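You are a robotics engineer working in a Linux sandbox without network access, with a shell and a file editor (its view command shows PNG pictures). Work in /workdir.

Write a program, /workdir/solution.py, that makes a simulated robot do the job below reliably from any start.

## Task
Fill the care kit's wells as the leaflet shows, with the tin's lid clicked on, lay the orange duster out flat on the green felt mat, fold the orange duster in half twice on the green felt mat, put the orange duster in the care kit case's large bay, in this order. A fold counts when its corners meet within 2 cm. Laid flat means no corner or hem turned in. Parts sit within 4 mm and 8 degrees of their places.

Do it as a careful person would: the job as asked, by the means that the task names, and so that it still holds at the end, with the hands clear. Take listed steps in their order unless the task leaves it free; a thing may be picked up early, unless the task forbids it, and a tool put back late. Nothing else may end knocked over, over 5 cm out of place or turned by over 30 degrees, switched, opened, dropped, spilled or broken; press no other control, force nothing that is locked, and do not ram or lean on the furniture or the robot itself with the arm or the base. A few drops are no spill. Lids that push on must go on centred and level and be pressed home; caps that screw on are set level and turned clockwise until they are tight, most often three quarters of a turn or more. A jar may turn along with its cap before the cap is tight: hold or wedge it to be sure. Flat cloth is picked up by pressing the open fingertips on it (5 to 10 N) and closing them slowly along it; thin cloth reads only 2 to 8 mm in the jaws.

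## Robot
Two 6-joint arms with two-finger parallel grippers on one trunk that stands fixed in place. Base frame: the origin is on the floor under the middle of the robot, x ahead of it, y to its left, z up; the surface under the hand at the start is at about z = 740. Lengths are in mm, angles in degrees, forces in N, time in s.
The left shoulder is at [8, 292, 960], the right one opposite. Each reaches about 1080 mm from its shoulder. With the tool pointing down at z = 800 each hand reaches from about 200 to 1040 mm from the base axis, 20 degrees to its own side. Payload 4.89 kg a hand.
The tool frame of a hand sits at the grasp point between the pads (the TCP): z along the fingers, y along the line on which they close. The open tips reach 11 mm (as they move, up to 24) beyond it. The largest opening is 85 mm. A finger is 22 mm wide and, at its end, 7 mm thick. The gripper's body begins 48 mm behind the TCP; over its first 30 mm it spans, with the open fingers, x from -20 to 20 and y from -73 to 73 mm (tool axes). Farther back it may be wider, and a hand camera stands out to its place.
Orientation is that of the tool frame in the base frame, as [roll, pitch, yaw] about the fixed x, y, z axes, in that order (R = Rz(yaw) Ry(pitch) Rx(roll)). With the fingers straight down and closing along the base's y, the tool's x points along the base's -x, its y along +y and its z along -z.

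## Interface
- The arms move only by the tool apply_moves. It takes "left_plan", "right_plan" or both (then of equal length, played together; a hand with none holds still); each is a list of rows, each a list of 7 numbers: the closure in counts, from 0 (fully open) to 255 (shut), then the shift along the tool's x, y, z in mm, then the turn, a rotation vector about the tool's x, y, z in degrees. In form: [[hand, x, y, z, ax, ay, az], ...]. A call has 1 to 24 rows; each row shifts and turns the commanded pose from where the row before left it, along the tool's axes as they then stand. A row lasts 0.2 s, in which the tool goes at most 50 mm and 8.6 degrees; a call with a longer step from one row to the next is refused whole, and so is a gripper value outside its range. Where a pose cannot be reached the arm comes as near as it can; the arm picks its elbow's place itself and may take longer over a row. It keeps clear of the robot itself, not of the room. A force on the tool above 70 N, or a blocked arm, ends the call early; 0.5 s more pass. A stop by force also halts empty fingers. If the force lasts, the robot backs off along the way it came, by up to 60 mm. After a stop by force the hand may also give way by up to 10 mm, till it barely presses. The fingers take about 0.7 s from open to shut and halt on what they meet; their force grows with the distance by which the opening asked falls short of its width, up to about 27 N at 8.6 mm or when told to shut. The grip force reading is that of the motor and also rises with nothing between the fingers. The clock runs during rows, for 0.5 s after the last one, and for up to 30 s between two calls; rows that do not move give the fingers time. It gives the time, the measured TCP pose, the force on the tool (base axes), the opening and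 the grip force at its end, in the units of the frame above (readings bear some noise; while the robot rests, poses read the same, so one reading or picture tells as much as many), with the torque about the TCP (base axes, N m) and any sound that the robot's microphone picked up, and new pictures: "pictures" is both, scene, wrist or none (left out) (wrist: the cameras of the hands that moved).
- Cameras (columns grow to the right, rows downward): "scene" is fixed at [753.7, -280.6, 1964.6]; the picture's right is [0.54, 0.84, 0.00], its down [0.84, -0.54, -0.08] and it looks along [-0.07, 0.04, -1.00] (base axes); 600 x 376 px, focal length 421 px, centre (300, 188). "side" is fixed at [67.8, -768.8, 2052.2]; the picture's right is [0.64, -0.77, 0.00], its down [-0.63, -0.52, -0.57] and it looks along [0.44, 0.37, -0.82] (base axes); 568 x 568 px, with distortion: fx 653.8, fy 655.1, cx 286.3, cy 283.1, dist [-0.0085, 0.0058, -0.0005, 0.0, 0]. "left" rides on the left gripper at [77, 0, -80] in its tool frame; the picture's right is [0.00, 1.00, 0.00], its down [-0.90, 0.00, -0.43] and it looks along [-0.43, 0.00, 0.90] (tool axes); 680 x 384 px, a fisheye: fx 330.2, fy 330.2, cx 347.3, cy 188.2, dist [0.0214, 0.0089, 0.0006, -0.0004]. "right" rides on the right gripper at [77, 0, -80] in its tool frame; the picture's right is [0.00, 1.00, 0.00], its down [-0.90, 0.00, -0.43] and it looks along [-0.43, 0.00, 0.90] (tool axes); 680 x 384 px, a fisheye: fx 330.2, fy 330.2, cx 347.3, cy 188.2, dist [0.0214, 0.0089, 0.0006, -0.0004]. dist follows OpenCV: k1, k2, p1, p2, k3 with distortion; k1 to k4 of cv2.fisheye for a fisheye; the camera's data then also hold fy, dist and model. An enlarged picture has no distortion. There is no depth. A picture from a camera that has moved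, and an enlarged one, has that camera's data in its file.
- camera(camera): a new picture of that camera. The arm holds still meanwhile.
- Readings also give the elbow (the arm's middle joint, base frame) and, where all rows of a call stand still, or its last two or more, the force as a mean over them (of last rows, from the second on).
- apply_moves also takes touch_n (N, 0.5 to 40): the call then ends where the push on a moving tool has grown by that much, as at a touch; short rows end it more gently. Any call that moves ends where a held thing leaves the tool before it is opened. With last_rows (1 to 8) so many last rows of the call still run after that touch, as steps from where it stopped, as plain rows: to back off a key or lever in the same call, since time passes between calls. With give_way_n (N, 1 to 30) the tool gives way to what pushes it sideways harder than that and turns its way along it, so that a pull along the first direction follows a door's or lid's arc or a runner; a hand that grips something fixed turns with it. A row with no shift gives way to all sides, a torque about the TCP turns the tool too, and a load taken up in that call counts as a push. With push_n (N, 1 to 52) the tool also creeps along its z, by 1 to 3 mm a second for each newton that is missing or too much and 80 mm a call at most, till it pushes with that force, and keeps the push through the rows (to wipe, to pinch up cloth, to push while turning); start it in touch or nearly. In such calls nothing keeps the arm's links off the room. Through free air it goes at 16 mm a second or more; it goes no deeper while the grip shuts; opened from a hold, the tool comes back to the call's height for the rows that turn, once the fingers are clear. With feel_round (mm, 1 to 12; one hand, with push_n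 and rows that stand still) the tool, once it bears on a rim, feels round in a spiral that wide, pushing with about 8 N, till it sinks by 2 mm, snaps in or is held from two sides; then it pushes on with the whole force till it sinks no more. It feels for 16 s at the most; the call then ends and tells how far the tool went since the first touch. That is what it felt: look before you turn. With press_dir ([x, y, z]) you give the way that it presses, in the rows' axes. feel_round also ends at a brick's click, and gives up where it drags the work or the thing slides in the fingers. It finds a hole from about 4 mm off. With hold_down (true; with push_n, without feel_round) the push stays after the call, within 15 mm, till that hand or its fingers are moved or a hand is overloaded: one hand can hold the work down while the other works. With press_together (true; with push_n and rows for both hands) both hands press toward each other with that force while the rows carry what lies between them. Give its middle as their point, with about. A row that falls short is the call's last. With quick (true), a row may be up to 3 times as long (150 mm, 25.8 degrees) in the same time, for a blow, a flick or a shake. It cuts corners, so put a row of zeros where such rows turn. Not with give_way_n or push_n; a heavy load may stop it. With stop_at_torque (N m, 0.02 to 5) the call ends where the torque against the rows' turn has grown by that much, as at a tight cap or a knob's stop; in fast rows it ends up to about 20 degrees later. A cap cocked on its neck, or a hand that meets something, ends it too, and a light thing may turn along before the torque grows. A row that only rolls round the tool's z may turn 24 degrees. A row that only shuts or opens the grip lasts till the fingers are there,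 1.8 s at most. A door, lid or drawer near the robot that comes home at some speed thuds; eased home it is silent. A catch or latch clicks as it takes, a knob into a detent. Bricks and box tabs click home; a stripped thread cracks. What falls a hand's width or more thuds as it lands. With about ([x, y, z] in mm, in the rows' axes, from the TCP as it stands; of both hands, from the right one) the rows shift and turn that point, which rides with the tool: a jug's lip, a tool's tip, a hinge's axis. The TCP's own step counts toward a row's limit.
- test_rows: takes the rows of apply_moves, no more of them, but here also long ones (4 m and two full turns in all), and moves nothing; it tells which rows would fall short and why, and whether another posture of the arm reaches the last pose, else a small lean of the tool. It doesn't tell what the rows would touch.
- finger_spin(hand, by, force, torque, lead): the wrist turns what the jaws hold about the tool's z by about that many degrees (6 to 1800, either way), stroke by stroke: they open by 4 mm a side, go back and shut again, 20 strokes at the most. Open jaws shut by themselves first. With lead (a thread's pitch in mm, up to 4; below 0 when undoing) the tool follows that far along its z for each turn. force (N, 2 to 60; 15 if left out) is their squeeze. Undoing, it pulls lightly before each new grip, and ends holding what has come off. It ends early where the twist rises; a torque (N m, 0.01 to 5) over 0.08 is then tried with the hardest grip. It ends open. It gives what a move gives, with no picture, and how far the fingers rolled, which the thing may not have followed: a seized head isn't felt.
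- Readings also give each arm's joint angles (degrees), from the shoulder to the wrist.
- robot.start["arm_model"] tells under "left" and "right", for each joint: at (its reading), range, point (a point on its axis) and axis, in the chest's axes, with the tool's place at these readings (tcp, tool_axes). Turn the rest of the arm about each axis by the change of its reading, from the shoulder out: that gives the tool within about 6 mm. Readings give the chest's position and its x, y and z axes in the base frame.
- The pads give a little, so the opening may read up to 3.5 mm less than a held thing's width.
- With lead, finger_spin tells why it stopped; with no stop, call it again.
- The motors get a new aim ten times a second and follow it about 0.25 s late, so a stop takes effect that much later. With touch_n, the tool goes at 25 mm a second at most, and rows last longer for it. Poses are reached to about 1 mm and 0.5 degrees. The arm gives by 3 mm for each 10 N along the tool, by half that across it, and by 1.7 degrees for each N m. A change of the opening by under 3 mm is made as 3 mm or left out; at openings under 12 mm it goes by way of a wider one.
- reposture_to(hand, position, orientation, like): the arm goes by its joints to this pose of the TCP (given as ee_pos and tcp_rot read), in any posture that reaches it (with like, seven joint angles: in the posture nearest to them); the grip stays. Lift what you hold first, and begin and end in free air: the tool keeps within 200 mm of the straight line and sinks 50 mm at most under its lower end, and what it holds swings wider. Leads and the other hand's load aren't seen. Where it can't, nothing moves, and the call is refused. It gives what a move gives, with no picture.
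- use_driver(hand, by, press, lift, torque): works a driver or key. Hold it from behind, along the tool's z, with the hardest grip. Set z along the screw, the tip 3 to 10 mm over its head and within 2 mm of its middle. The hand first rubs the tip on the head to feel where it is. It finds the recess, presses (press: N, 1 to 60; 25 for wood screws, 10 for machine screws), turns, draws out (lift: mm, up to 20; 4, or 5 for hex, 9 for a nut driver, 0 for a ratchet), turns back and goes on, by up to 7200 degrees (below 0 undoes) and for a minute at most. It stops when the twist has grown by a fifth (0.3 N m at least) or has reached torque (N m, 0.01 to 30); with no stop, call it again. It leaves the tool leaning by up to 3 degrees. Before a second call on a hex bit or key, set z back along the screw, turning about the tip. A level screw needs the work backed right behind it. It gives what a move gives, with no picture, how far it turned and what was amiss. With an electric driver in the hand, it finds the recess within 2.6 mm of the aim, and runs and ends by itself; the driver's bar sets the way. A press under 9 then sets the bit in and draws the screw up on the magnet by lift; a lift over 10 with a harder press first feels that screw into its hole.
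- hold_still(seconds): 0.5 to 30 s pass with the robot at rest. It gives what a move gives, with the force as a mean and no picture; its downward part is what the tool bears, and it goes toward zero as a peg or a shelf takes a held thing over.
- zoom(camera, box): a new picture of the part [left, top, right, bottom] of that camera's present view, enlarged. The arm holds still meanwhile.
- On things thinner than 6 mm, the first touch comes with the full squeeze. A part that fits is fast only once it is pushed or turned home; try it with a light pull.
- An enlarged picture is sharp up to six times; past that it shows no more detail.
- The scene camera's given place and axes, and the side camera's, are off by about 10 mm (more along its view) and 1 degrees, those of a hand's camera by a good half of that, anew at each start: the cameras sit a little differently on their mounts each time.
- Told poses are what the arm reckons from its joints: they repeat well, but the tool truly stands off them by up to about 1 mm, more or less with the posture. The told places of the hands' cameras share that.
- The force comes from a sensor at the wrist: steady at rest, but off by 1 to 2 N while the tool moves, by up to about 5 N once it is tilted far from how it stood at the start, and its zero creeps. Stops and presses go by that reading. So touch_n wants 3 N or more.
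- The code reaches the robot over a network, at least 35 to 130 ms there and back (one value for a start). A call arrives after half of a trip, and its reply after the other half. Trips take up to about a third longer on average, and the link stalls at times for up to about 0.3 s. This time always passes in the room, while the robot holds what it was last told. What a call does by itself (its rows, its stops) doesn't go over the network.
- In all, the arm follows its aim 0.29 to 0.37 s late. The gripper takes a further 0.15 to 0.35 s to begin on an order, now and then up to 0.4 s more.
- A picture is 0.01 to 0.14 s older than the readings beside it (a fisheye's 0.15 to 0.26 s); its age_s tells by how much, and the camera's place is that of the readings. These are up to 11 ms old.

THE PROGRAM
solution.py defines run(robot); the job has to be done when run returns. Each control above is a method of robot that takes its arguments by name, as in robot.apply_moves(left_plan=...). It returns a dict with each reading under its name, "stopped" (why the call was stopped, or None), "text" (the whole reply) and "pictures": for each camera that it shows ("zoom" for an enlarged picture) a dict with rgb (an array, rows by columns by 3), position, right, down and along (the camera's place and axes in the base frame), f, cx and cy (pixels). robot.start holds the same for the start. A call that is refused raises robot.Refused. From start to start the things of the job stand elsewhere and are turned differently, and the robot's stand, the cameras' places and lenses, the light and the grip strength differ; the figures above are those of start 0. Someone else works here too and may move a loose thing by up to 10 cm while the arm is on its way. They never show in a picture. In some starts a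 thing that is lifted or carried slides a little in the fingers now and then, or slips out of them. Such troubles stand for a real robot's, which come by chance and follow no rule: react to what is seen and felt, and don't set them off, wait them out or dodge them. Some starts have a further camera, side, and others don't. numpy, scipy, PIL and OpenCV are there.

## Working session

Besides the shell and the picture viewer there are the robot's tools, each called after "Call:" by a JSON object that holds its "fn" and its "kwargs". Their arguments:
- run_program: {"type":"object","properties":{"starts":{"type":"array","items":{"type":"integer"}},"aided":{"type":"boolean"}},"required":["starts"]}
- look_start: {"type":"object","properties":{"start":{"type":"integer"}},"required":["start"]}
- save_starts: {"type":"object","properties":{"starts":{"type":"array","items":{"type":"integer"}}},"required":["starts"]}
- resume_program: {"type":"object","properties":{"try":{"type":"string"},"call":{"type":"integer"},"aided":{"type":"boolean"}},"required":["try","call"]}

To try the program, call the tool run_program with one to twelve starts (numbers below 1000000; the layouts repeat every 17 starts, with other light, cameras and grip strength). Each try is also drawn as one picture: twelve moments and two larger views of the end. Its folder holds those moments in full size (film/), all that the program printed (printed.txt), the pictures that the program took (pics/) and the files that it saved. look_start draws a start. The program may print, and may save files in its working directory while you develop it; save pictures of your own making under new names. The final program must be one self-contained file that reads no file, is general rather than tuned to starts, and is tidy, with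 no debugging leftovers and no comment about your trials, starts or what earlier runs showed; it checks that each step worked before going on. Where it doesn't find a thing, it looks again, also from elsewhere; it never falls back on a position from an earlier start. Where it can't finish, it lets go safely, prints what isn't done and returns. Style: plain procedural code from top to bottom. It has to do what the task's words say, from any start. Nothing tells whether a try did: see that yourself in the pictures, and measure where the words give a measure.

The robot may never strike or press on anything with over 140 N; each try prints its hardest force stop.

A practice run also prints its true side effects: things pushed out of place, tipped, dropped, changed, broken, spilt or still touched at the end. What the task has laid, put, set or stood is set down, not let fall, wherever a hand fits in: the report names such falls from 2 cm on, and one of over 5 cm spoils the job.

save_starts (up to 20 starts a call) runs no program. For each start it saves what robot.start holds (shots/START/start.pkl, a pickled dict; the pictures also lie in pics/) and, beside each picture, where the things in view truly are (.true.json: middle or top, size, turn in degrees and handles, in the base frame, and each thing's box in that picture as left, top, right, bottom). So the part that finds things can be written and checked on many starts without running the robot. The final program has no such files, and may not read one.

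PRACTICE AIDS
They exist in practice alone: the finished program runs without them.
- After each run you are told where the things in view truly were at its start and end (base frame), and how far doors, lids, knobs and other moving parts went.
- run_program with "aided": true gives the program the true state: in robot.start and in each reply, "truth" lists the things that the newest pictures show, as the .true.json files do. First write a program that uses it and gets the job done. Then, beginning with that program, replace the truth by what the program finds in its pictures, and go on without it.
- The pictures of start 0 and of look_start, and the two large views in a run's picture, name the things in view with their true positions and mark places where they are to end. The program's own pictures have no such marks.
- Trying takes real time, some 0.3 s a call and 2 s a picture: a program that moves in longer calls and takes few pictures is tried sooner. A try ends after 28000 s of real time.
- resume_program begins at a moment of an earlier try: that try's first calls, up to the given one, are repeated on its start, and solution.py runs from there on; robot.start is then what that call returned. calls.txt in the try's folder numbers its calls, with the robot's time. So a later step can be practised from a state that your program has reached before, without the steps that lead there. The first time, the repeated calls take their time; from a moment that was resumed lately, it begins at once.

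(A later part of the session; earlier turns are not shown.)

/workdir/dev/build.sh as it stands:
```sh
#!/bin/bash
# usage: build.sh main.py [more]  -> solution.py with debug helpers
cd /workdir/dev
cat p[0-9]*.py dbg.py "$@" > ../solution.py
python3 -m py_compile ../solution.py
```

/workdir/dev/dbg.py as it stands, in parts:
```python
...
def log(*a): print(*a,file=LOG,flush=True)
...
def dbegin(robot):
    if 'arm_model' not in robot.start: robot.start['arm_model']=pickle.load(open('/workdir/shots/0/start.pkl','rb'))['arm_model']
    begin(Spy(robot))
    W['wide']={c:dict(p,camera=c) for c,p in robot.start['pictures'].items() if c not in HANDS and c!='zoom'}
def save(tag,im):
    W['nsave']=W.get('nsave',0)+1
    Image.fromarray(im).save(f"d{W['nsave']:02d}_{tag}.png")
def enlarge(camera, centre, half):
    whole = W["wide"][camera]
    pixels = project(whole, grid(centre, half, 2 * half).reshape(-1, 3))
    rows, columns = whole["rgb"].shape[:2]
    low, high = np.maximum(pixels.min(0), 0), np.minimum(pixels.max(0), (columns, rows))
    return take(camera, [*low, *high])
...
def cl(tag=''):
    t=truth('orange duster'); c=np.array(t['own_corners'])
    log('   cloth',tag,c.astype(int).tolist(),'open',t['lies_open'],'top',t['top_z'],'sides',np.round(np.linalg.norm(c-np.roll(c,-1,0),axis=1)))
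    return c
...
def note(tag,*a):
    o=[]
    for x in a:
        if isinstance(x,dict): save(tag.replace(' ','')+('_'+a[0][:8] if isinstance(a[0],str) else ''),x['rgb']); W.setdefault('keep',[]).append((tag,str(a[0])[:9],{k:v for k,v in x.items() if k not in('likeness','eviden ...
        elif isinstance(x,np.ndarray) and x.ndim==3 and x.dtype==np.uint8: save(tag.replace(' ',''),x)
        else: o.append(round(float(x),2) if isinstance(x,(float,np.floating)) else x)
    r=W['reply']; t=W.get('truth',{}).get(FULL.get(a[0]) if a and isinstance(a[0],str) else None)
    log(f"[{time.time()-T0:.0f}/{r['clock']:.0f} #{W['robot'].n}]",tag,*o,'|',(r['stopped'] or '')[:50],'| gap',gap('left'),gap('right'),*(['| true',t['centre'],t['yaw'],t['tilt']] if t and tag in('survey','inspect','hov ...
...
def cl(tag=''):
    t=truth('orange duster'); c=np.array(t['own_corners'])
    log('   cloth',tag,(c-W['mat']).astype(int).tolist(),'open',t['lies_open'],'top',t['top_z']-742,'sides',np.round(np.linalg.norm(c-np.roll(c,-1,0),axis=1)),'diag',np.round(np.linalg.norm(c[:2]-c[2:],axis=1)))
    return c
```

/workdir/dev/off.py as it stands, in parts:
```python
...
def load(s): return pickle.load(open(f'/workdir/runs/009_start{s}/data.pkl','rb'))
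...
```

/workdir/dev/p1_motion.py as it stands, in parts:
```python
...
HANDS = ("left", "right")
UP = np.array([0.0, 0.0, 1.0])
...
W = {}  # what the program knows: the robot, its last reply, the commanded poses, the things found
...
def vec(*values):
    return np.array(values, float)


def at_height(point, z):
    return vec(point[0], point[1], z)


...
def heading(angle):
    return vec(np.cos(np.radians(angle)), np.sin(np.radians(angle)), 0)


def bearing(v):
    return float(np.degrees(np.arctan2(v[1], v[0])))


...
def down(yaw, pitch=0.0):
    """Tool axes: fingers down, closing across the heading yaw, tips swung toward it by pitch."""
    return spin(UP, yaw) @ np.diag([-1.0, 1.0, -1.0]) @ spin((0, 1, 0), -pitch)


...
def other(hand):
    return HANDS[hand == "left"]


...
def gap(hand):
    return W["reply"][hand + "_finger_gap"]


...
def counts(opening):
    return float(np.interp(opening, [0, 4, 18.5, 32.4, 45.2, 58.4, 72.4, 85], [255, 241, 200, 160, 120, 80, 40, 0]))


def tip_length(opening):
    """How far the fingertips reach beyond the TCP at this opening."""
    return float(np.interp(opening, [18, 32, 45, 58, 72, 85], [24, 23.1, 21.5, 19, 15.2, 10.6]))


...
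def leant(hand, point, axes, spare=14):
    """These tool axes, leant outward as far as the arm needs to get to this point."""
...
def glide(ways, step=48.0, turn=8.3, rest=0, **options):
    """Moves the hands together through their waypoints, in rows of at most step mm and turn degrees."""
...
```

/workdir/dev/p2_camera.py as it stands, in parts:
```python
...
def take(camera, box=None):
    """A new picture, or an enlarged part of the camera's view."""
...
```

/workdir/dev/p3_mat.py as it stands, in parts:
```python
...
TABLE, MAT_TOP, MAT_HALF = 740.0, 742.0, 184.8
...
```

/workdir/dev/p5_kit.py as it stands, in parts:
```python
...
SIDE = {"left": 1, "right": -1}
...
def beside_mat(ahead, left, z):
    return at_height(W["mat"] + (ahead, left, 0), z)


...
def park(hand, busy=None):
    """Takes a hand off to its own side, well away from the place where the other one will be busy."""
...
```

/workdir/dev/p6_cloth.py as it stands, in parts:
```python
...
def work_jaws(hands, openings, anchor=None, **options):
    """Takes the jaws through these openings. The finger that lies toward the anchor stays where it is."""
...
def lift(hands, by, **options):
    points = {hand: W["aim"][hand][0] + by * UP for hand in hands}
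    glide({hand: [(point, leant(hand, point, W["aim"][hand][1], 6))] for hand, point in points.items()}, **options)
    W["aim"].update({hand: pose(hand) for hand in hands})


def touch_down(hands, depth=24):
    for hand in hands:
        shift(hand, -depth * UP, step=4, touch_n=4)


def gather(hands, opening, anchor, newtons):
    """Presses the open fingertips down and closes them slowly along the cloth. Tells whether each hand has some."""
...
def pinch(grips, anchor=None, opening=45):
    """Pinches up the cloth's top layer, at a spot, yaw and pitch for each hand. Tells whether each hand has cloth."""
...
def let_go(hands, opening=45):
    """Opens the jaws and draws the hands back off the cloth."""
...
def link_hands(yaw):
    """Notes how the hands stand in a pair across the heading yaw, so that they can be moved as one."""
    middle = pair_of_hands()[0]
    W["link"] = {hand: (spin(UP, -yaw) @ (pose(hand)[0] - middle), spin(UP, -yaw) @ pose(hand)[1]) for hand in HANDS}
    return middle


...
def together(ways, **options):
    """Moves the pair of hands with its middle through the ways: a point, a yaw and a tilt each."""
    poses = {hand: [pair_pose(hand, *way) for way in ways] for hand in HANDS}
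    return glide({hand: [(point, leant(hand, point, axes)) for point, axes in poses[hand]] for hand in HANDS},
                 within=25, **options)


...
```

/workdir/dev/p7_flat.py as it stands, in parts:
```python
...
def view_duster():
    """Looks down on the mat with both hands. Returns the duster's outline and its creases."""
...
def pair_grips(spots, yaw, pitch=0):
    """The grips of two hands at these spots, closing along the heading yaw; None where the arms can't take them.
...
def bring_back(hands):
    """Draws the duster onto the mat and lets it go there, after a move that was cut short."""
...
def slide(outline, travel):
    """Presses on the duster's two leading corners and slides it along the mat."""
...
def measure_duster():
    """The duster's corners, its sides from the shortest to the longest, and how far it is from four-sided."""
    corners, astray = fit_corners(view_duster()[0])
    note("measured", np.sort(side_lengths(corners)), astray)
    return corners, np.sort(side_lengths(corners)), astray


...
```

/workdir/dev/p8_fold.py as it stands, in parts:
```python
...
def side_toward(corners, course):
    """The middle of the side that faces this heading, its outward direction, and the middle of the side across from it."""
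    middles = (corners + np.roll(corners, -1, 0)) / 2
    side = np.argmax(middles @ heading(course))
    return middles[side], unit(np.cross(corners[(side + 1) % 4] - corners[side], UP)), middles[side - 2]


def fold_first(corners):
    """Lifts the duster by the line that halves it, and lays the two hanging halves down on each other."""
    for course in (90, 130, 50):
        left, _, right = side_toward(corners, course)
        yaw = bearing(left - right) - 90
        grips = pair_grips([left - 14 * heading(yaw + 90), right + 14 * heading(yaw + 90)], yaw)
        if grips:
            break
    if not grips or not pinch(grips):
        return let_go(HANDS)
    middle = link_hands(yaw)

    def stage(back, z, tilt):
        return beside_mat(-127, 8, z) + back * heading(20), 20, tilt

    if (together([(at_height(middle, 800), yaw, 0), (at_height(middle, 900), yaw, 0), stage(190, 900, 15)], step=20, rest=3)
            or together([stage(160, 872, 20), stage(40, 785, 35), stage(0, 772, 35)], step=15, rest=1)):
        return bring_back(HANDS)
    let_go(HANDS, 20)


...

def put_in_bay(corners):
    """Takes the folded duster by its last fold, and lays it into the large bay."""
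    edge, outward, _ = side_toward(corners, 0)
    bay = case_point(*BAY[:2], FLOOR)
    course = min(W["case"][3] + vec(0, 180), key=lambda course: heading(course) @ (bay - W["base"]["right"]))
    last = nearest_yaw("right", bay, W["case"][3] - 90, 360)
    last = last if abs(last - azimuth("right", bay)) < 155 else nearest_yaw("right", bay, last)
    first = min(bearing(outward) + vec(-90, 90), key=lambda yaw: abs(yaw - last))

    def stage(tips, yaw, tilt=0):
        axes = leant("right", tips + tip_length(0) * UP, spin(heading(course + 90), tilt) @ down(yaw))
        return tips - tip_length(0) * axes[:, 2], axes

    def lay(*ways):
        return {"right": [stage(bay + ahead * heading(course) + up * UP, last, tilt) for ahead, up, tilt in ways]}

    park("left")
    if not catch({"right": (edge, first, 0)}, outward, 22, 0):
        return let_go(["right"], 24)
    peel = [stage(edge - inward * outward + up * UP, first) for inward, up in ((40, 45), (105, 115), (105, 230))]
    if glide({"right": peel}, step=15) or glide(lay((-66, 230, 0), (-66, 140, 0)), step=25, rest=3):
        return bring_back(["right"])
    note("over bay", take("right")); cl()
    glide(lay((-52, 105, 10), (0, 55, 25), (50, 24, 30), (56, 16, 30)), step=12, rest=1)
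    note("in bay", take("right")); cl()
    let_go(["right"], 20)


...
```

View /workdir/pics/a.png

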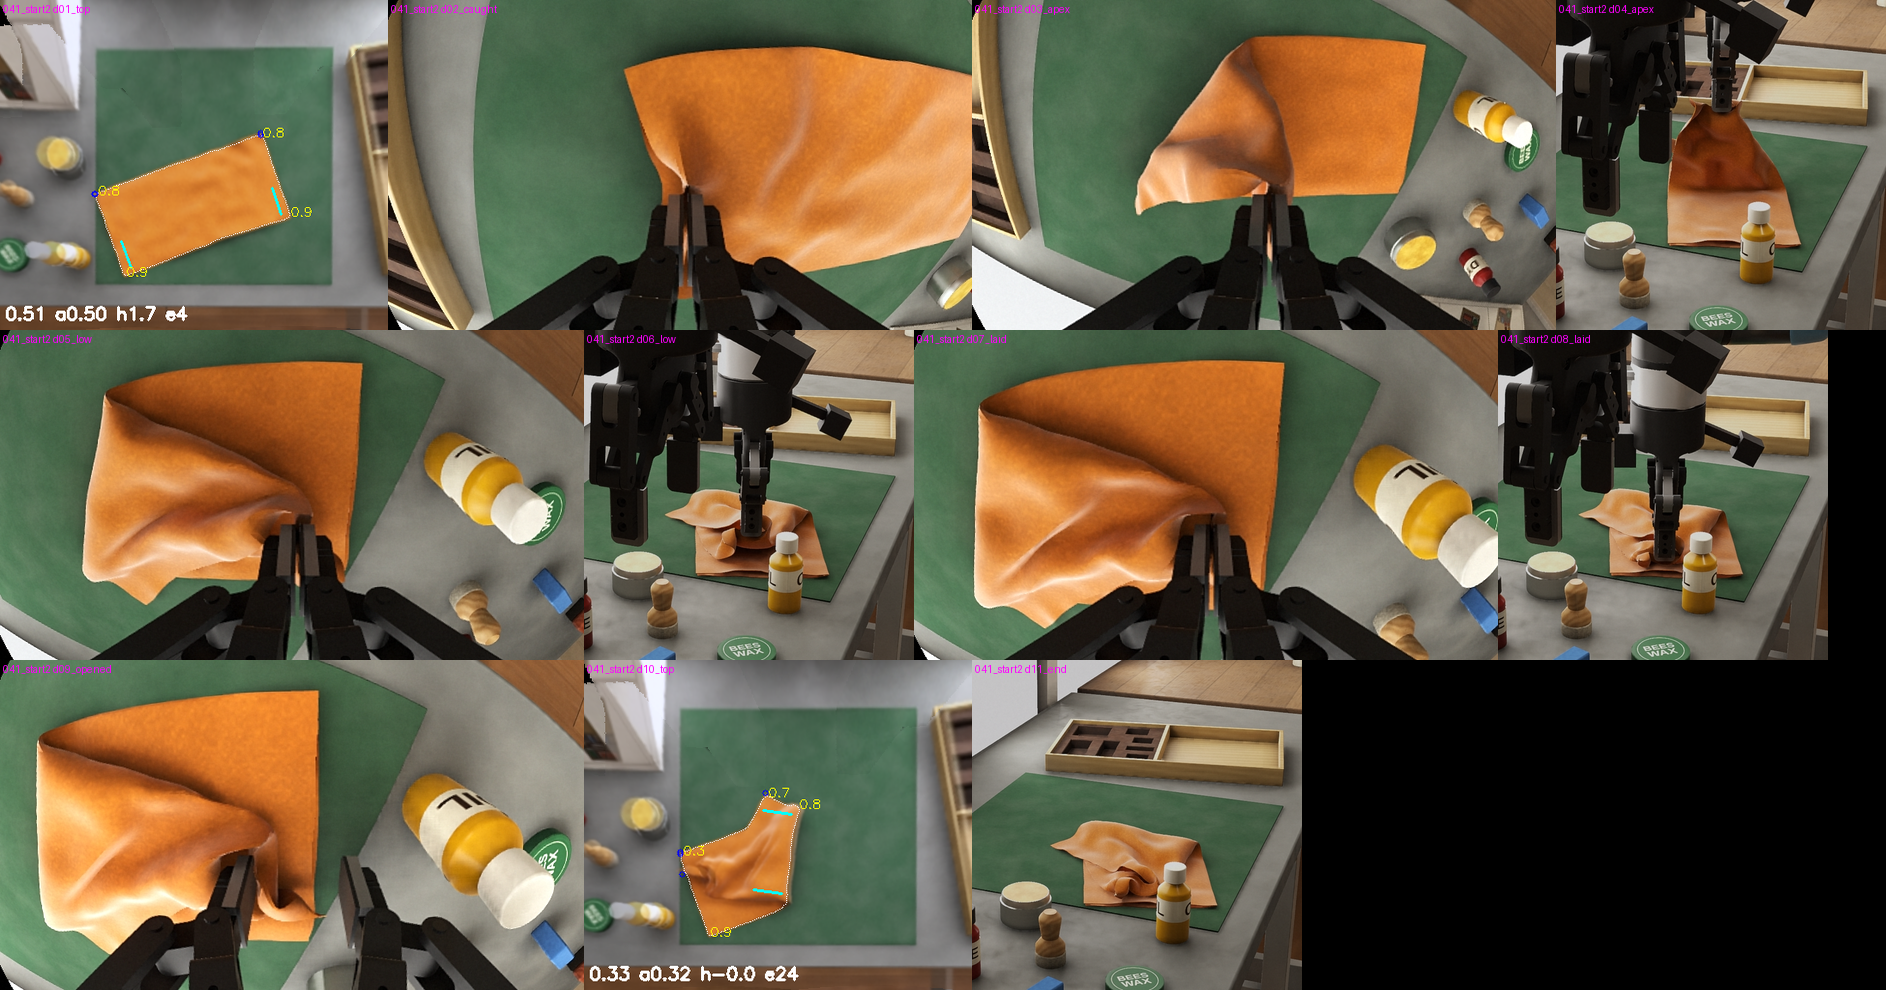

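```bash
cd /workdir/dev; cat > z6.py <<'EOF'
ROUNDS=9; TRIES=1; FROM='020_start2'
import os
def variant():
    for k in range(100):
        try:
            os.mkdir(f'/workdir/dev/var/{k}'); return k
        except FileExistsError: pass
VARIANTS=[(10,14,3.5)]
def side(tag):
    if 'side' not in W['wide']: W['wide']['side']=take('side')
    save(tag,enlarge('side',beside_mat(-60,30,780),150)['rgb'])
def fold2(corners,pitch,inset):
    hem,outward,crease=side_toward(corners,20)
    yaw=bearing(outward)-90
    ways={}
    for hand,low,p in (('left',hem-inset*outward,pitch),('right',crease+4*outward,6)):
        W['grip'][hand]=counts(45)
        course=yaw-90*SIDE[hand]
        axes=down(course,p)
        point=at_height(low,MAT_TOP+2)-11*axes[:,0]-tip_length(45)*axes[:,2]
        high=point+130*UP-30*heading(course)
        ways[hand]=[(high,leant(hand,high,axes)),(point+50*UP,leant(hand,point+50*UP,axes,6)),(point+12*UP,axes)]
    glide(ways,within=10); note('above',take('left'))
    gather(HANDS,45,None,7)
    note('caught',take('left')); cl()
    middle=link_hands(yaw)
    def stage(back,z,tilt): return beside_mat(-135+back,50,z),0,tilt
    together([(at_height(middle,800),yaw,0),(at_height(middle,900),yaw,0)],step=20,rest=2)
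    note('up',take('left')); cl(); side('up')
    together([stage(190,900,15)],step=20,rest=3)
    note('hang',take('left')); cl(); side('hang')
    together([stage(160,872,20),stage(40,785,35),stage(0,774,35)],step=15,rest=1)
    note('laid',take('left')); cl()
    let_go(HANDS,20)
def run(robot):
    dbegin(robot); log('wall',time.strftime('%X'))
    try:
        W.update(pickle.load(open(f'/workdir/runs/{FROM}/views.pkl','rb'))[-1]['W']); W['missed']=[]; W['mat place']=vec(*W['mat'],0)
        v=VARIANTS[variant()]; log(v)
        outline=view_duster()[0]
        slide(outline,-v[0]*heading(20))
        fold2(measure_duster()[0],*v[1:])
        corners=measure_duster()[0]; side('end')
    except Exception:
        import traceback; log(traceback.format_exc())
    log('wall',time.strftime('%X'))
EOF
rm -rf var; mkdir var; ./build.sh z6.py
```

```text
(no output)
```

Call:
{"fn": "resume_program", "kwargs": {"try": "031_start2", "call": 104, "aided": true}}

```text
start 2: the program ran to its end; ended at 264 s after 36 calls; force stops 0; side effects: none; picture: runs/042_start2/film.png
truly, at the start (base frame, mm): care kit case middle [733.0, -458.0, 753.0], turned 100.0 degrees; beeswax tin middle [724.0, 96.0, 755.0], turned -99.0 degrees; buffing brush middle [666.0, 419.0, 755.0], turned -101.0 degrees; leather oil bottle middle [575.0, 79.0, 778.0], turned 21.0 degrees; leather dye bottle middle [731.0, 216.0, 774.0], turned 112.0 degrees; wool dauber middle [668.0, 167.0, 766.0], turned -107.0 degrees; edge slicker middle [546.0, 371.0, 754.0], turned 119.0 degrees; suede eraser middle [636.0, 263.0, 757.0], turned 163.0 degrees; beeswax tin lid middle [580.0, 184.0, 744.0], turned -143.0 degrees; orange duster middle [633.0, 24.0, 759.0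], its own corners [[569.0, 42.0, 743.0], [619.0, 11.0, 744.0], [628.0, -45.0, 748.0], [617.0, 138.0, 741.0]], 27% lying open; green felt mat top [720.0, -130.0, 742.0], turned -90.0 degrees; care kit case's large bay top [656.0, -471.0, 746.0], turned 100.0 degrees
truly, at the end (base frame, mm): care kit case middle [733.0, -458.0, 753.0], turned 100.0 degrees; beeswax tin middle [724.0, 96.0, 755.0], turned -99.0 degrees; buffing brush middle [666.0, 419.0, 755.0], turned -101.0 degrees; leather oil bottle middle [575.0, 79.0, 778.0], turned 21.0 degrees; leather dye bottle middle [731.0, 216.0, 774.0], turned 112.0 degrees; wool dauber middle [668.0, 167.0, 766.0], turned -107.0 degrees; edge slicker middle [546.0, 371.0, 754.0], turned 119.0 degrees; suede eraser middle [636.0, 263.0, 757.0], turned 163.0 degrees; beeswax tin lid middle [580.0, 184.0, 744.0], turned -143.0 degrees; orange duster middle [663.0, -88.0, 746.0], its own corners [[733.0, -54.0, 743.0], [717.0, -19.0, 743.0], [720.0, -16.0, 744.0], [750.0, -56.0, 762.0]], 28% lying open; green felt mat top [720.0, -130.0, 742.0], turned -90.0 degrees; care kit case's large bay top [656.0, -471.0, 746.0], turned 100.0 degrees
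```

```bash
cd /workdir; dev/last 'd*.png' 330
```

```text
wall 02:08:38
(10, 14, 3.5)
   cloth  [[-44, 182, 1], [-44, 183, 2], [46, -73, 7], [49, -73, 1]] open 0.51 top 9.0 sides [  1. 273.   7. 273.] diag [272. 274.]
[38/210 #8] slid [-9.4 -3.4 -0. ] [3.6 0.6 6.5] [2.2 1.6 4.9] [-155.6  113.3   25.9] [-69.5 -97.6  26.6] |  | gap 12.7 12.0
   cloth  [[-50, 180, 1], [-51, 180, 3], [38, -76, 7], [44, -75, 1]] open 0.51 top 9.0 sides [  2. 272.   9. 273.] diag [272. 273.]
[52/214 #13] measured [134.1 135.2 273.9 275.9] 4.6 |  | gap 84.7 85.1
[64/220 #15] above |  | gap 44.8 45.2
[78/223 #17] down ([-0.05, 0.06, 0.01], array([0.1, 0.5, 0.4]), np.float64(767.7)) ([-0.02, -0.04, 0.0], array([-0.8,  0. ,  0.9]), np.float64(766.5)) | stopped in row 5 (right hand): the force on the
[168/238 #18] gathered ('left', [-12.0, 48.0, 27.0], 14) ('right', [-119.0, 12.0, 27.0], 6) |  | gap 2.1 5.5
[181/239 #20] caught |  | gap 2.1 2.5
   cloth  [[-61, 173, 1], [-49, 164, 2], [31, -60, 7], [30, -77, 2]] open 0.47 top 28.0 sides [ 15. 239.  18. 267.] diag [252. 255.]
[199/242 #22] up |  | gap 2.1 2.5
   cloth  [[-43, 71, 1], [-20, 74, 14], [-2, 34, 14], [-20, 14, 1]] open 0.1 top 149.0 sides [27. 44. 30. 61.] diag [57. 61.]
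[232/246 #26] hang |  | gap 2.1 2.5
   cloth  [[10, 71, 1], [29, 108, 17], [79, 111, 15], [70, 48, 1]] open 0.11 top 149.0 sides [45. 50. 65. 64.] diag [81. 74.]
[276/250 #29] laid |  | gap 2.1 2.5
   cloth  [[12, 75, 1], [-3, 110, 1], [0, 113, 2], [29, 73, 20]] open 0.27 top 25.0 sides [38.  4. 53. 26.] diag [40. 53.]
   cloth  [[12, 75, 1], [-3, 110, 1], [0, 113, 2], [29, 73, 20]] open 0.28 top 24.0 sides [38.  4. 53. 26.] diag [40. 53.]
[323/264 #35] measured [134.2 136.5 145.  173.9] 38.12 |  | gap 85.1 85.1
wall 02:14:01
```

View /workdir/pics/a.png

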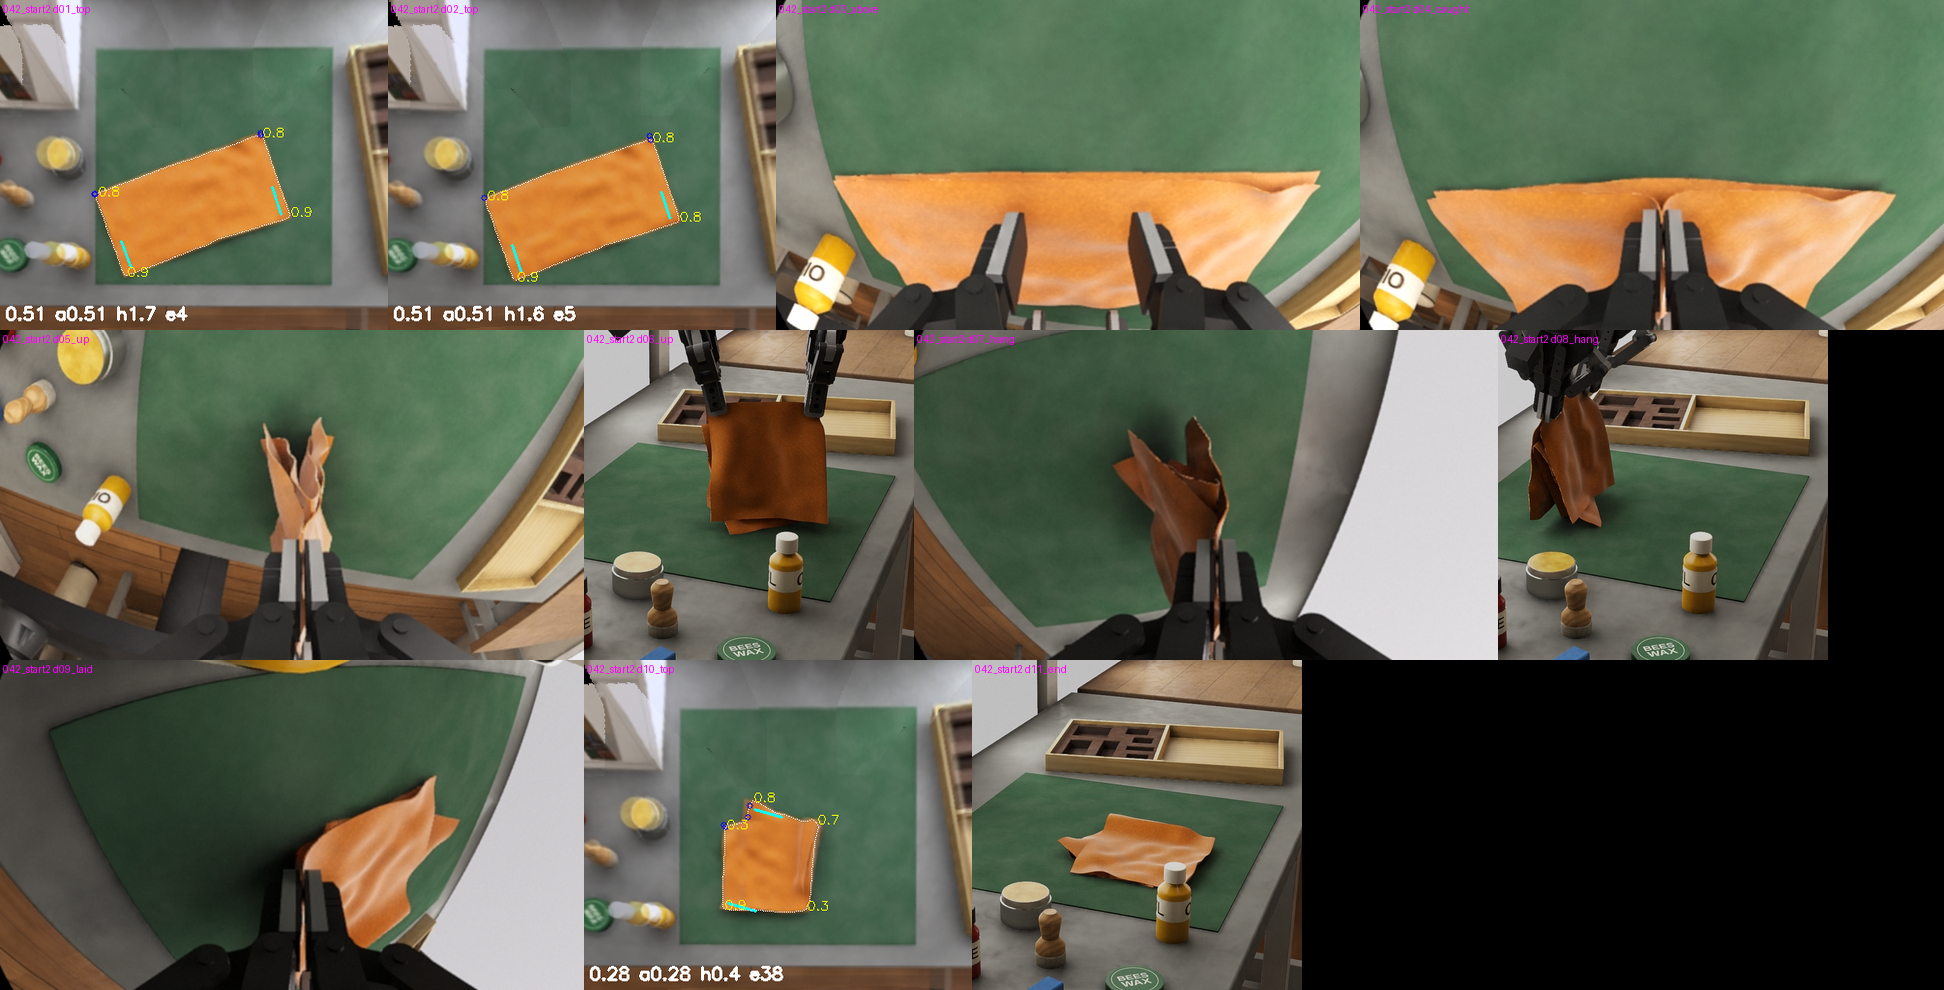

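```bash
cd /workdir; for f in dev/y5.py dev/y6.py dev/y7.py; do echo "== $f"; grep -v '^import\|^ROUNDS' $f | cut -c1-220 | head -40; done; ls runs | sed -n '/^02[0-9]/p;/^03[0-2]/p' | tr '\n' ' '
```

```text
== dev/y5.py
FROM='020_start2'; OPEN=40; ROLL=3
def crop(h): return take(h,[200,100,500,330])
def shape(tag):
    outline,_=view_duster(); corners,astray=fit_corners(outline); note(tag,side_lengths(corners),astray); return corners
def run(robot):
    dbegin(robot); log('wall',time.strftime('%X'))
    try:
        W.update(pickle.load(open(f'/workdir/runs/{FROM}/views.pkl','rb'))[-1]['W']); W['missed']=[]
        corners=shape('begin')
        ends,yaw=middle_line(corners,82); out=-heading(yaw+90); way=-1; op=42
        axes=spin(np.cross(UP,out),1.5)@down(yaw if way<0 else yaw-180)
        point=at_height(ends[1]-(op/2-6)*out,MAT_TOP+3)-tip_length(op)*axes[:,2]
        lp,la,_=pinch_pose('left',ends[0]+10*out,yaw-90,20)
        W['grip'].update(left=counts(45),right=counts(op))
        glide({'right':[(point+u*UP+d*out,axes) for u,d in ((130,30),(60,0),(12,0))],'left':[(lp+u*UP-d*out,la) for u,d in ((130,30),(60,0),(12,0))]})
        touch_down(['right']); note('edge',crop('right'))
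        work_jaws(['right'],(op,op,*np.linspace(op,14,5),0,0,0,0),{'right':-out},push_n=9)
        note('shut',crop('right'),crop('left'))
        touch_down(['left']); work_jaws(['left'],(45,*np.linspace(45,14,5),0,0,0,0),push_n=7)
        lift(HANDS,10,step=4); lift(HANDS,25,step=8); note('up',crop('right'),crop('left'))
        hang_and_lay(yaw,beside_mat(-85,20-65*way,0),82,way)
        corners=shape('fold2')
        if side_lengths(corners).max()<175: put_in_bay(corners,-way*heading(82)); cl('end')
    except Exception:
        import traceback; log(traceback.format_exc())
    log('wall',time.strftime('%X'))
== dev/y6.py
FROM='020_start2'; OP=34; OP2=40; TILT=40
def crop(h): return take(h,[170,60,530,340])
def shape(tag):
    outline,_=view_duster(); corners,astray=fit_corners(outline); note(tag,side_lengths(corners),astray); return corners
def edge_of(corners,toward):
    middles=(corners+np.roll(corners,-1,0))/2; k=np.argmax(middles@toward)
    return middles[k],unit(np.cross(corners[(k+1)%4]-corners[k],UP)),middles[k-2]
def catch(hand,edge,out,opening,yaw):
    W['grip'][hand]=counts(opening)
    axes=spin(np.cross(UP,out),2)@down(yaw)
    point=at_height(edge-(opening/2-6)*out,MAT_TOP+3)-tip_length(opening)*axes[:,2]
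    glide({hand:[(point+u*UP,axes) for u in (120,50,14)]})
    touch_down([hand]); note('edge',crop(hand))
    work_jaws([hand],(opening,opening,*np.linspace(opening,14,5),0,0,0,0),{hand:-out},push_n=9)
    note('shut',crop(hand))
    lift([hand],8,step=4)
def tips_at(hand,tips,yaw,toward,tilt):
    axes=leant(hand,tips+24*UP,spin(np.cross(UP,toward),-tilt)@down(yaw)); return tips-24*axes[:,2],axes
def fold_over(corners):
    edge,out,goal=edge_of(corners,heading(90)); hand='right'
    park('left'); yaw=nearest_yaw(hand,edge,bearing(out)+90)
    catch(hand,edge,out,OP,yaw)
    d=OP-6; L=np.linalg.norm(goal-edge); u=unit(goal-edge); r=L/2-d
    st=lambda a,z,t: tips_at(hand,at_height(edge+a*u,MAT_TOP+z),yaw,-u,t)
    glide({hand:[st(d+0.35*r,0.6*r,0),st(L/2,0.92*r,10)]},step=15,rest=1); note('top',take(hand))
    glide({hand:[st(L/2+0.6*r,0.6*r,30),st(L-d-8,22,TILT),st(L-d-4,12,TILT)]},step=12,rest=1); note('laid',take(hand))
    let_go([hand],20); note('left',take(hand))
    return u
def to_bay(corners,u):
    edge,out,_=edge_of(corners,u); hand='right'
    bay=case_point(*BAY[:2],FLOOR)
    course=min(W["case"][3]+vec(0,90,180),key=lambda c: heading(c)@(bay-W["base"]["right"]))
    turn=90 if heading(course+90)@heading(W["case"][3]+90)<0 else -90
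    yaws=[azimuth(hand,p)+wrap(t+turn-azimuth(hand,p)) for p,t in ((edge,bearing(out)),(bay,course))]
    park('left'); catch(hand,edge,out,OP2,yaws[0]); d=OP2-6
    st=lambda a,z,t: tips_at(hand,at_height(edge-a*out,MAT_TOP+z),yaws[0],-out,t)
    glide({hand:[st(d+25,60,0),st(130,125,0),st(130,200,0)]},step=15,rest=1); note('hang',take(hand))
    c=heading(course); sb=lambda a,z,t: tips_at(hand,bay+a*c+z*UP,yaws[1],-c,t)
    glide({hand:[sb(-66,200,0),sb(-66,125,5)]},step=30,rest=3); note('over',take(hand))
    glide({hand:[sb(-62,100,10),sb(0,62,28),sb(68-d-4,24,TILT),sb(68-d,14,TILT)]},step=12,rest=1); note('inbay',take(hand))
== dev/y7.py
FROM='020_start2'; OP=34; OP2=52; TILT=40
def crop(h): return take(h,[170,60,530,340])
def shape(tag):
    outline,_=view_duster(); corners,astray=fit_corners(outline); note(tag,side_lengths(corners),astray); return corners
def edge_of(corners,toward):
    middles=(corners+np.roll(corners,-1,0))/2; k=np.argmax(middles@toward)
    return middles[k],unit(np.cross(corners[(k+1)%4]-corners[k],UP)),middles[k-2]
def catch(hand,edge,out,opening,yaw):
    W['grip'][hand]=counts(opening)
    axes=spin(np.cross(UP,out),2)@down(yaw)
    point=at_height(edge-(opening/2-6)*out,MAT_TOP+3)-tip_length(opening)*axes[:,2]
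    glide({hand:[(point+u*UP,axes) for u in (120,50,14)]})
    touch_down([hand]); note('edge',crop(hand))
    work_jaws([hand],(opening,opening,*np.linspace(opening,14,5),0,0,0,0),{hand:-out},push_n=9)
    note('shut',crop(hand))
    lift([hand],8,step=4)
def tips_at(hand,tips,yaw,toward,tilt):
    axes=leant(hand,tips+24*UP,spin(np.cross(UP,toward),-tilt)@down(yaw)); return tips-24*axes[:,2],axes

def lay(yaw,end,lay_yaw):
    middle=link_hands(yaw)
    def stage(back,z,tilt): return at_height(end+back*heading(lay_yaw),z),lay_yaw,tilt
    together([(at_height(middle,810),yaw,0),(at_height(middle,905),yaw,0),stage(180,900,15)],step=20,rest=3)
    note("hang",take("left"),take("right"))
    together([stage(155,872,20),stage(40,785,35),stage(0,772,35)],step=15,rest=1)
    note("laid",take("left"),take("right"))
    let_go(HANDS,20)
def fold2(corners):
    ends,yaw=middle_line(corners,82); out=-heading(yaw+90); op=OP
    axes=spin(np.cross(UP,out),2)@down(yaw)
    point=at_height(ends[1]-(op/2-6)*out,MAT_TOP+3)-tip_length(op)*axes[:,2]
    lp,la,_=pinch_pose('left',ends[0]+4*out,yaw-90,20)
    W['grip'].update(left=counts(45),right=counts(op))
    glide({'right':[(point+u*UP+d*out,axes) for u,d in ((130,30),(60,0),(12,0))],'left':[(lp+u*UP-d*out,la) for u,d in ((130,30),(60,0),(12,0))]})
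    touch_down(['right'])
    work_jaws(['right'],(op,op,*np.linspace(op,14,5),0,0,0,0),{'right':-out},push_n=9)
    touch_down(['left']); work_jaws(['left'],(45,*np.linspace(45,14,5),0,0,0,0),push_n=7)
    glide({h:[(W['aim'][h][0]+u*UP,W['aim'][h][1])] for h,u in zip(HANDS,(15,36))},step=6); note('tent',crop('right'),crop('left'))
    work_jaws(['right'],np.linspace(0,50,5),{'right':-out})
    rp,ra,_=pinch_pose('right',ends[1]-20*out,yaw+90,6,60)
020_start0 020_start1 020_start10 020_start13 020_start15 020_start2 020_start3 020_start4 020_start5 020_start6 020_start7 020_start9 021_start6 022_start2 023_start2 024_start2 025_start2 026_start2 027_start2 028_start2 029_start2 030_start0 031_start2 032_start2 
```

```bash
cd /workdir/dev; cat > z7.py <<'EOF'
ROUNDS=9; TRIES=1; FROM='020_start2'
def test(hem,outward,opening,newtons,pitch,inset):
    hand='right'; log('TEST',opening,newtons,pitch,inset)
    W['grip'][hand]=counts(opening)
    course=bearing(outward)
    axes=down(course,pitch)
    point=at_height(hem-inset*outward,MAT_TOP+3)-tip_length(opening)*axes[:,2]
    glide({hand:[(point+100*UP,axes),(point+10*UP,axes)]},within=10)
    gather([hand],opening,None,newtons)
    note('caught',take(hand)); cl()
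    if gap(hand)>4.2: return True
    touch_down([hand]); work_jaws([hand],(0,0,*np.linspace(12,opening,6),opening),push_n=4); lift([hand],40,step=20); cl()
def run(robot):
    dbegin(robot); log('wall',time.strftime('%X'))
    try:
        W.update(pickle.load(open(f'/workdir/runs/{FROM}/views.pkl','rb'))[-1]['W']); W['missed']=[]; W['mat place']=vec(*W['mat'],0)
        hem,outward,crease=side_toward(measure_duster()[0],20)
        park('left')
        test(hem,outward,60,22,0,11) or test(hem,outward,84,12,0,8) or test(hem,outward,45,40,0,14)
        corners=measure_duster()[0]
    except Exception:
        import traceback; log(traceback.format_exc())
    log('wall',time.strftime('%X'))
EOF
./build.sh z7.py
```

```text
(no output)
```

Call:
{"fn": "resume_program", "kwargs": {"try": "031_start2", "call": 104, "aided": true}}

```text
start 2: the program ran to its end; ended at 271 s after 33 calls; force stops 0; side effects: none; picture: runs/043_start2/film.png
truly, at the start (base frame, mm): care kit case middle [733.0, -458.0, 753.0], turned 100.0 degrees; beeswax tin middle [724.0, 96.0, 755.0], turned -99.0 degrees; buffing brush middle [666.0, 419.0, 755.0], turned -101.0 degrees; leather oil bottle middle [575.0, 79.0, 778.0], turned 21.0 degrees; leather dye bottle middle [731.0, 216.0, 774.0], turned 112.0 degrees; wool dauber middle [668.0, 167.0, 766.0], turned -107.0 degrees; edge slicker middle [546.0, 371.0, 754.0], turned 119.0 degrees; suede eraser middle [636.0, 263.0, 757.0], turned 163.0 degrees; beeswax tin lid middle [580.0, 184.0, 744.0], turned -143.0 degrees; orange duster middle [633.0, 24.0, 759.0], its own corners [[569.0, 42.0, 743.0], [619.0, 11.0, 744.0], [628.0, -45.0, 748.0], [617.0, 138.0, 741.0]], 27% lying open; green felt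 mat top [720.0, -130.0, 742.0], turned -90.0 degrees; care kit case's large bay top [656.0, -471.0, 746.0], turned 100.0 degrees
truly, at the end (base frame, mm): care kit case middle [733.0, -458.0, 753.0], turned 100.0 degrees; beeswax tin middle [724.0, 96.0, 755.0], turned -99.0 degrees; buffing brush middle [666.0, 419.0, 755.0], turned -101.0 degrees; leather oil bottle middle [575.0, 79.0, 778.0], turned 21.0 degrees; leather dye bottle middle [731.0, 216.0, 774.0], turned 112.0 degrees; wool dauber middle [668.0, 167.0, 766.0], turned -107.0 degrees; edge slicker middle [546.0, 371.0, 754.0], turned 119.0 degrees; suede eraser middle [636.0, 263.0, 757.0], turned 163.0 degrees; beeswax tin lid middle [580.0, 184.0, 744.0], turned -143.0 degrees; orange duster middle [673.0, -91.0, 746.0], its own corners [[677.0, 52.0, 743.0], [717.0, 23.0, 743.0], [786.0, -138.0, 748.0], [773.0, -195.0, 744.0]], 49% lying open; green felt mat top [720.0, -130.0, 742.0], turned -90.0 degrees; care kit case's large bay top [656.0, -471.0, 746.0], turned 100.0 degrees
```

```bash
cd /workdir; dev/last 'd*.png' 300
```

```text
wall 02:16:10
   cloth  [[-44, 182, 1], [-44, 183, 2], [46, -73, 7], [49, -73, 1]] open 0.51 top 9.0 sides [  1. 273.   7. 273.] diag [272. 274.]
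[9/203 #4] measured [133.3 135.7 273.6 274.8] 3.74 |  | gap 85.1 85.1
TEST 60 22 0 11
[23/209 #7] down ([0.09, -0.04, 0.01], array([-0.7, -0.7,  1.2]), np.float64(763.6)) | stopped in row 5 (right hand): the force on the to | gap 85.1 60.4
[85/219 #8] gathered ('right', [-8.0, 53.0, 26.0], 1) |  | gap 85.1 4.8
[96/221 #9] SHORT right [-9.  52.2 26.4] [-1.3 -0.9 -9.8] 0.4  |  | gap 85.1 2.1
[99/221 #10] caught |  | gap 85.1 2.1
   cloth  [[-43, 181, 1], [-10, 155, 1], [59, -27, 5], [52, -66, 2]] open 0.5 top 27.0 sides [ 42. 196.  40. 266.] diag [233. 231.]
   cloth  [[-43, 181, 1], [-33, 177, 1], [58, -30, 6], [52, -66, 2]] open 0.49 top 20.0 sides [ 11. 227.  37. 266.] diag [235. 259.]
TEST 84 12 0 8
[145/230 #15] down ([0.04, -0.08, 0.0], array([-1. , -0.6,  2.1]), np.float64(755.5)) | stopped in row 5 (right hand): the force on the to | gap 85.1 84.7
[206/241 #16] gathered ('right', [-4.0, 52.0, 26.0], 0) |  | gap 85.1 4.8
[218/243 #17] SHORT right [-5.5 51.8 29.6] [-1.6 -0.2 -6.9] 0.55  |  | gap 85.1 2.1
[220/243 #18] caught |  | gap 85.1 2.1
   cloth  [[-43, 181, 1], [7, 130, 1], [58, 9, 4], [52, -65, 2]] open 0.48 top 42.0 sides [ 72. 131.  75. 265.] diag [200. 201.]
   cloth  [[-43, 181, 1], [-12, 158, 1], [60, -12, 6], [52, -65, 2]] open 0.49 top 24.0 sides [ 39. 186.  54. 265.] diag [220. 233.]
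TEST 45 40 0 14
[257/252 #23] down ([0.12, -0.11, 0.01], array([-1.3, -0.8,  2.6]), np.float64(766.4)) | stopped in row 5 (right hand): the force on the to | gap 85.1 44.8
[308/261 #24] gathered ('right', [-8.0, 51.0, 26.0], 1) |  | gap 85.1 3.2
[317/262 #25] SHORT right [-7.8 51.5 26.3] [-0.2  0.1 -9.9] 0.28  |  | gap 85.1 2.5
[319/262 #26] caught |  | gap 85.1 2.5
   cloth  [[-43, 181, 1], [0, 146, 1], [65, -8, 5], [52, -65, 2]] open 0.48 top 27.0 sides [ 56. 168.  59. 265.] diag [219. 218.]
   cloth  [[-43, 181, 1], [-3, 152, 1], [65, -8, 6], [52, -65, 2]] open 0.49 top 24.0 sides [ 49. 175.  59. 265.] diag [219. 225.]
   cloth  [[-43, 181, 1], [-3, 152, 1], [65, -8, 6], [52, -65, 2]] open 0.49 top 24.0 sides [ 49. 175.  59. 265.] diag [219. 225.]
[359/271 #33] measured [129.2 135.6 265.7 273.8] 21.01 |  | gap 85.1 85.1
wall 02:22:07
```

View /workdir/pics/a.png

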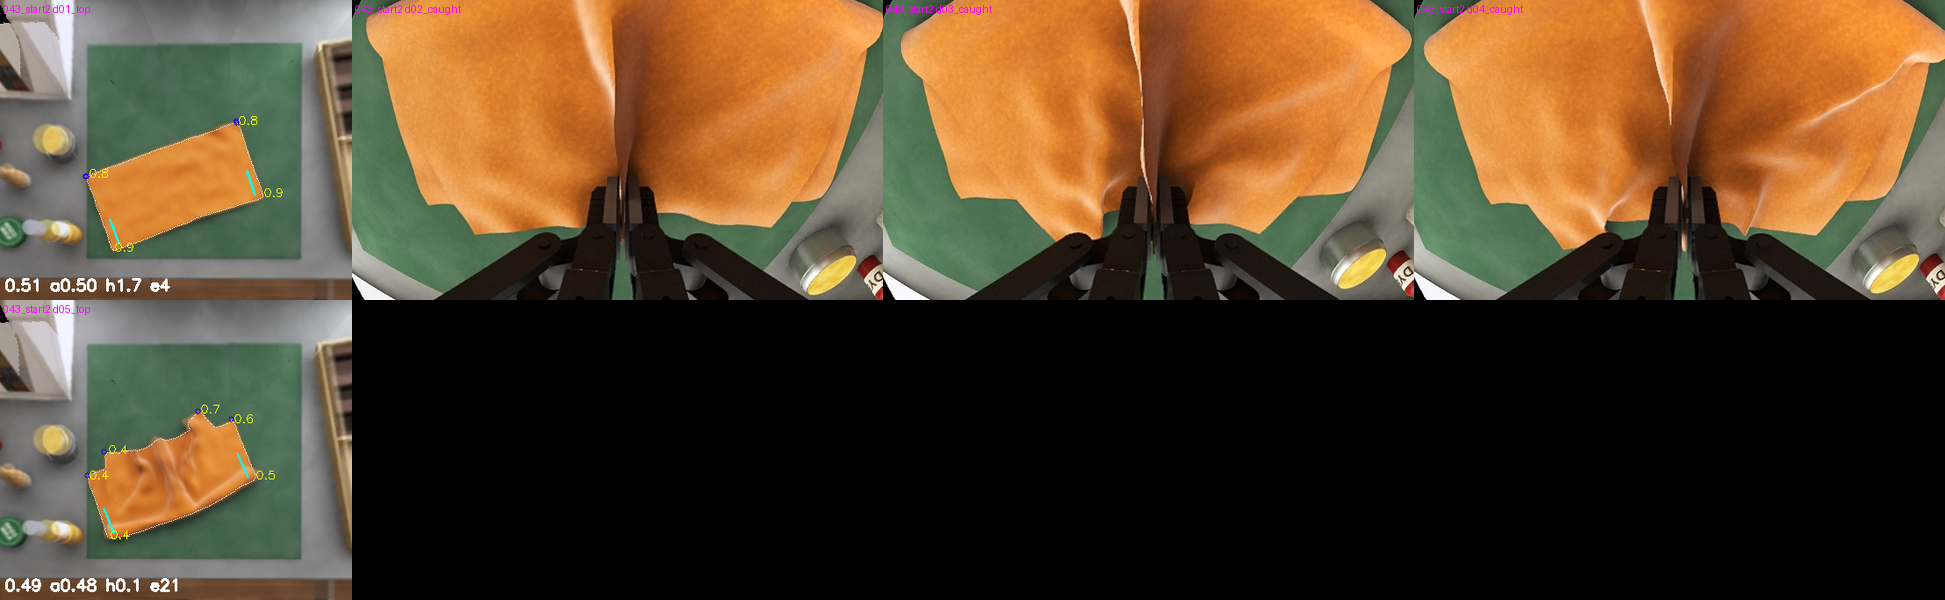

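```bash
cd /workdir/dev; python3 - <<'EOF'
s=open('p8_fold.py').read()
a=s.index('def fold_first'); b=s.index('def put_in_bay')
new='''def lay_halves(middle, yaw, fold, course):
    """Lifts the duster by the line that the hands hold, and lays the two hanging halves down on each other.

    They end with their fold at this point, and stretch from there toward the heading course."""
    def stage(back, z, tilt):
        return at_height(fold + back * heading(course), z), course, tilt

    if together([(at_height(middle, 800), yaw, 0), (at_height(middle, 915), yaw, 0), stage(160, 912, 15)], step=20, turn=6, rest=4):
        return bring_back(HANDS)
    note("hang", take("right")); cl()
    if together([stage(155, 872, 20), stage(40, 785, 35), stage(0, 773, 35)], step=15, rest=1):
        return bring_back(HANDS)
    let_go(HANDS, 20)


def fold_first(corners, lip):
    """Folds the duster in half, so that the lower layer's hem shows by the width lip."""
    for course in (90, 130, 50):
        left, _, right = side_toward(corners, course)
        yaw = bearing(left - right) - 90
        grips = pair_grips([end + lip / 2 * heading(yaw) + inset * heading(yaw + 90) for end, inset in ((left, -14), (right, 14))], yaw)
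        if grips:
            break
    if not grips or not pinch(grips):
        return let_go(HANDS)
    lay_halves(link_hands(yaw), yaw, beside_mat(-132, 10, 0), -15)


def fold_second(corners):
    """Folds the doubled duster in half. The right hand pinches the lower hem's lip, which lifts both layers."""
    hem, outward, crease = side_toward(corners, -15)
    yaw, ways = bearing(outward) + 90, {}
    for hand, low in (("left", crease + 4 * outward), ("right", hem - 4 * outward)):
        W["grip"][hand] = counts(45)
        axes = down(yaw - 90 * SIDE[hand], 10)
        point = at_height(low, MAT_TOP + 2) - 11 * axes[:, 0] - tip_length(45) * axes[:, 2]
        high = point + 130 * UP - 30 * heading(yaw - 90 * SIDE[hand])
        ways[hand] = [(high, leant(hand, high, axes)), (point + 50 * UP, leant(hand, point + 50 * UP, axes, 6)), (point + 12 * UP, axes)]
    if glide(ways, within=10):
        return let_go(HANDS)
    note("above", take("right"))
    if not gather(HANDS, 45, None, 7):
        return let_go(HANDS)
    note("caught", take("right")); cl()
    lay_halves(link_hands(yaw), yaw, beside_mat(-140, 30, 0), 10)


'''
open('p8_fold.py','w').write(s[:a]+new+s[b:])
EOF
cat > z8.py <<'EOF'
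ROUNDS=9; TRIES=1; FROM='020_start2'
import os
def variant():
    for k in range(100):
        try:
            os.mkdir(f'/workdir/dev/var/{k}'); return k
        except FileExistsError: pass
VARIANTS=[11]
def run(robot):
    dbegin(robot); log('wall',time.strftime('%X'))
    try:
        W.update(pickle.load(open(f'/workdir/runs/{FROM}/views.pkl','rb'))[-1]['W']); W['missed']=[]; W['mat place']=vec(*W['mat'],0)
        v=VARIANTS[variant()]; log(v)
        fold_first(measure_duster()[0],v)
        fold_second(measure_duster()[0])
        corners=measure_duster()[0]
    except Exception:
        import traceback; log(traceback.format_exc())
    log('wall',time.strftime('%X'))
EOF
rm -rf var; mkdir var; ./build.sh z8.py
```

```text
(no output)
```

Call:
{"fn": "resume_program", "kwargs": {"try": "020_start2", "call": 87, "aided": true}}

```text
start 2: the program ran to its end; ended at 247 s after 35 calls; force stops 0; side effects: none; picture: runs/044_start2/film.png
truly, at the start (base frame, mm): care kit case middle [733.0, -458.0, 753.0], turned 100.0 degrees; beeswax tin middle [724.0, 96.0, 755.0], turned -99.0 degrees; buffing brush middle [666.0, 419.0, 755.0], turned -101.0 degrees; leather oil bottle middle [575.0, 79.0, 778.0], turned 21.0 degrees; leather dye bottle middle [731.0, 216.0, 774.0], turned 112.0 degrees; wool dauber middle [668.0, 167.0, 766.0], turned -107.0 degrees; edge slicker middle [546.0, 371.0, 754.0], turned 119.0 degrees; suede eraser middle [636.0, 263.0, 757.0], turned 163.0 degrees; beeswax tin lid middle [580.0, 184.0, 744.0], turned -143.0 degrees; orange duster middle [633.0, 24.0, 759.0], its own corners [[569.0, 42.0, 743.0], [619.0, 11.0, 744.0], [628.0, -45.0, 748.0], [617.0, 138.0, 741.0]], 27% lying open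; green felt mat top [720.0, -130.0, 742.0], turned -90.0 degrees; care kit case's large bay top [656.0, -471.0, 746.0], turned 100.0 degrees
truly, at the end (base frame, mm): care kit case middle [733.0, -458.0, 753.0], turned 100.0 degrees; beeswax tin middle [724.0, 96.0, 755.0], turned -99.0 degrees; buffing brush middle [666.0, 419.0, 755.0], turned -101.0 degrees; leather oil bottle middle [575.0, 79.0, 778.0], turned 21.0 degrees; leather dye bottle middle [731.0, 216.0, 774.0], turned 112.0 degrees; wool dauber middle [668.0, 167.0, 766.0], turned -107.0 degrees; edge slicker middle [546.0, 371.0, 754.0], turned 119.0 degrees; suede eraser middle [636.0, 263.0, 757.0], turned 163.0 degrees; beeswax tin lid middle [580.0, 184.0, 744.0], turned -143.0 degrees; orange duster middle [660.0, -68.0, 756.0], its own corners [[722.0, -73.0, 743.0], [723.0, -129.0, 750.0], [720.0, -155.0, 743.0], [641.0, -51.0, 743.0]], 27% lying open; green felt mat top [720.0, -130.0, 742.0], turned -90.0 degrees; care kit case's large bay top [656.0, -471.0, 746.0], turned 100.0 degrees
```

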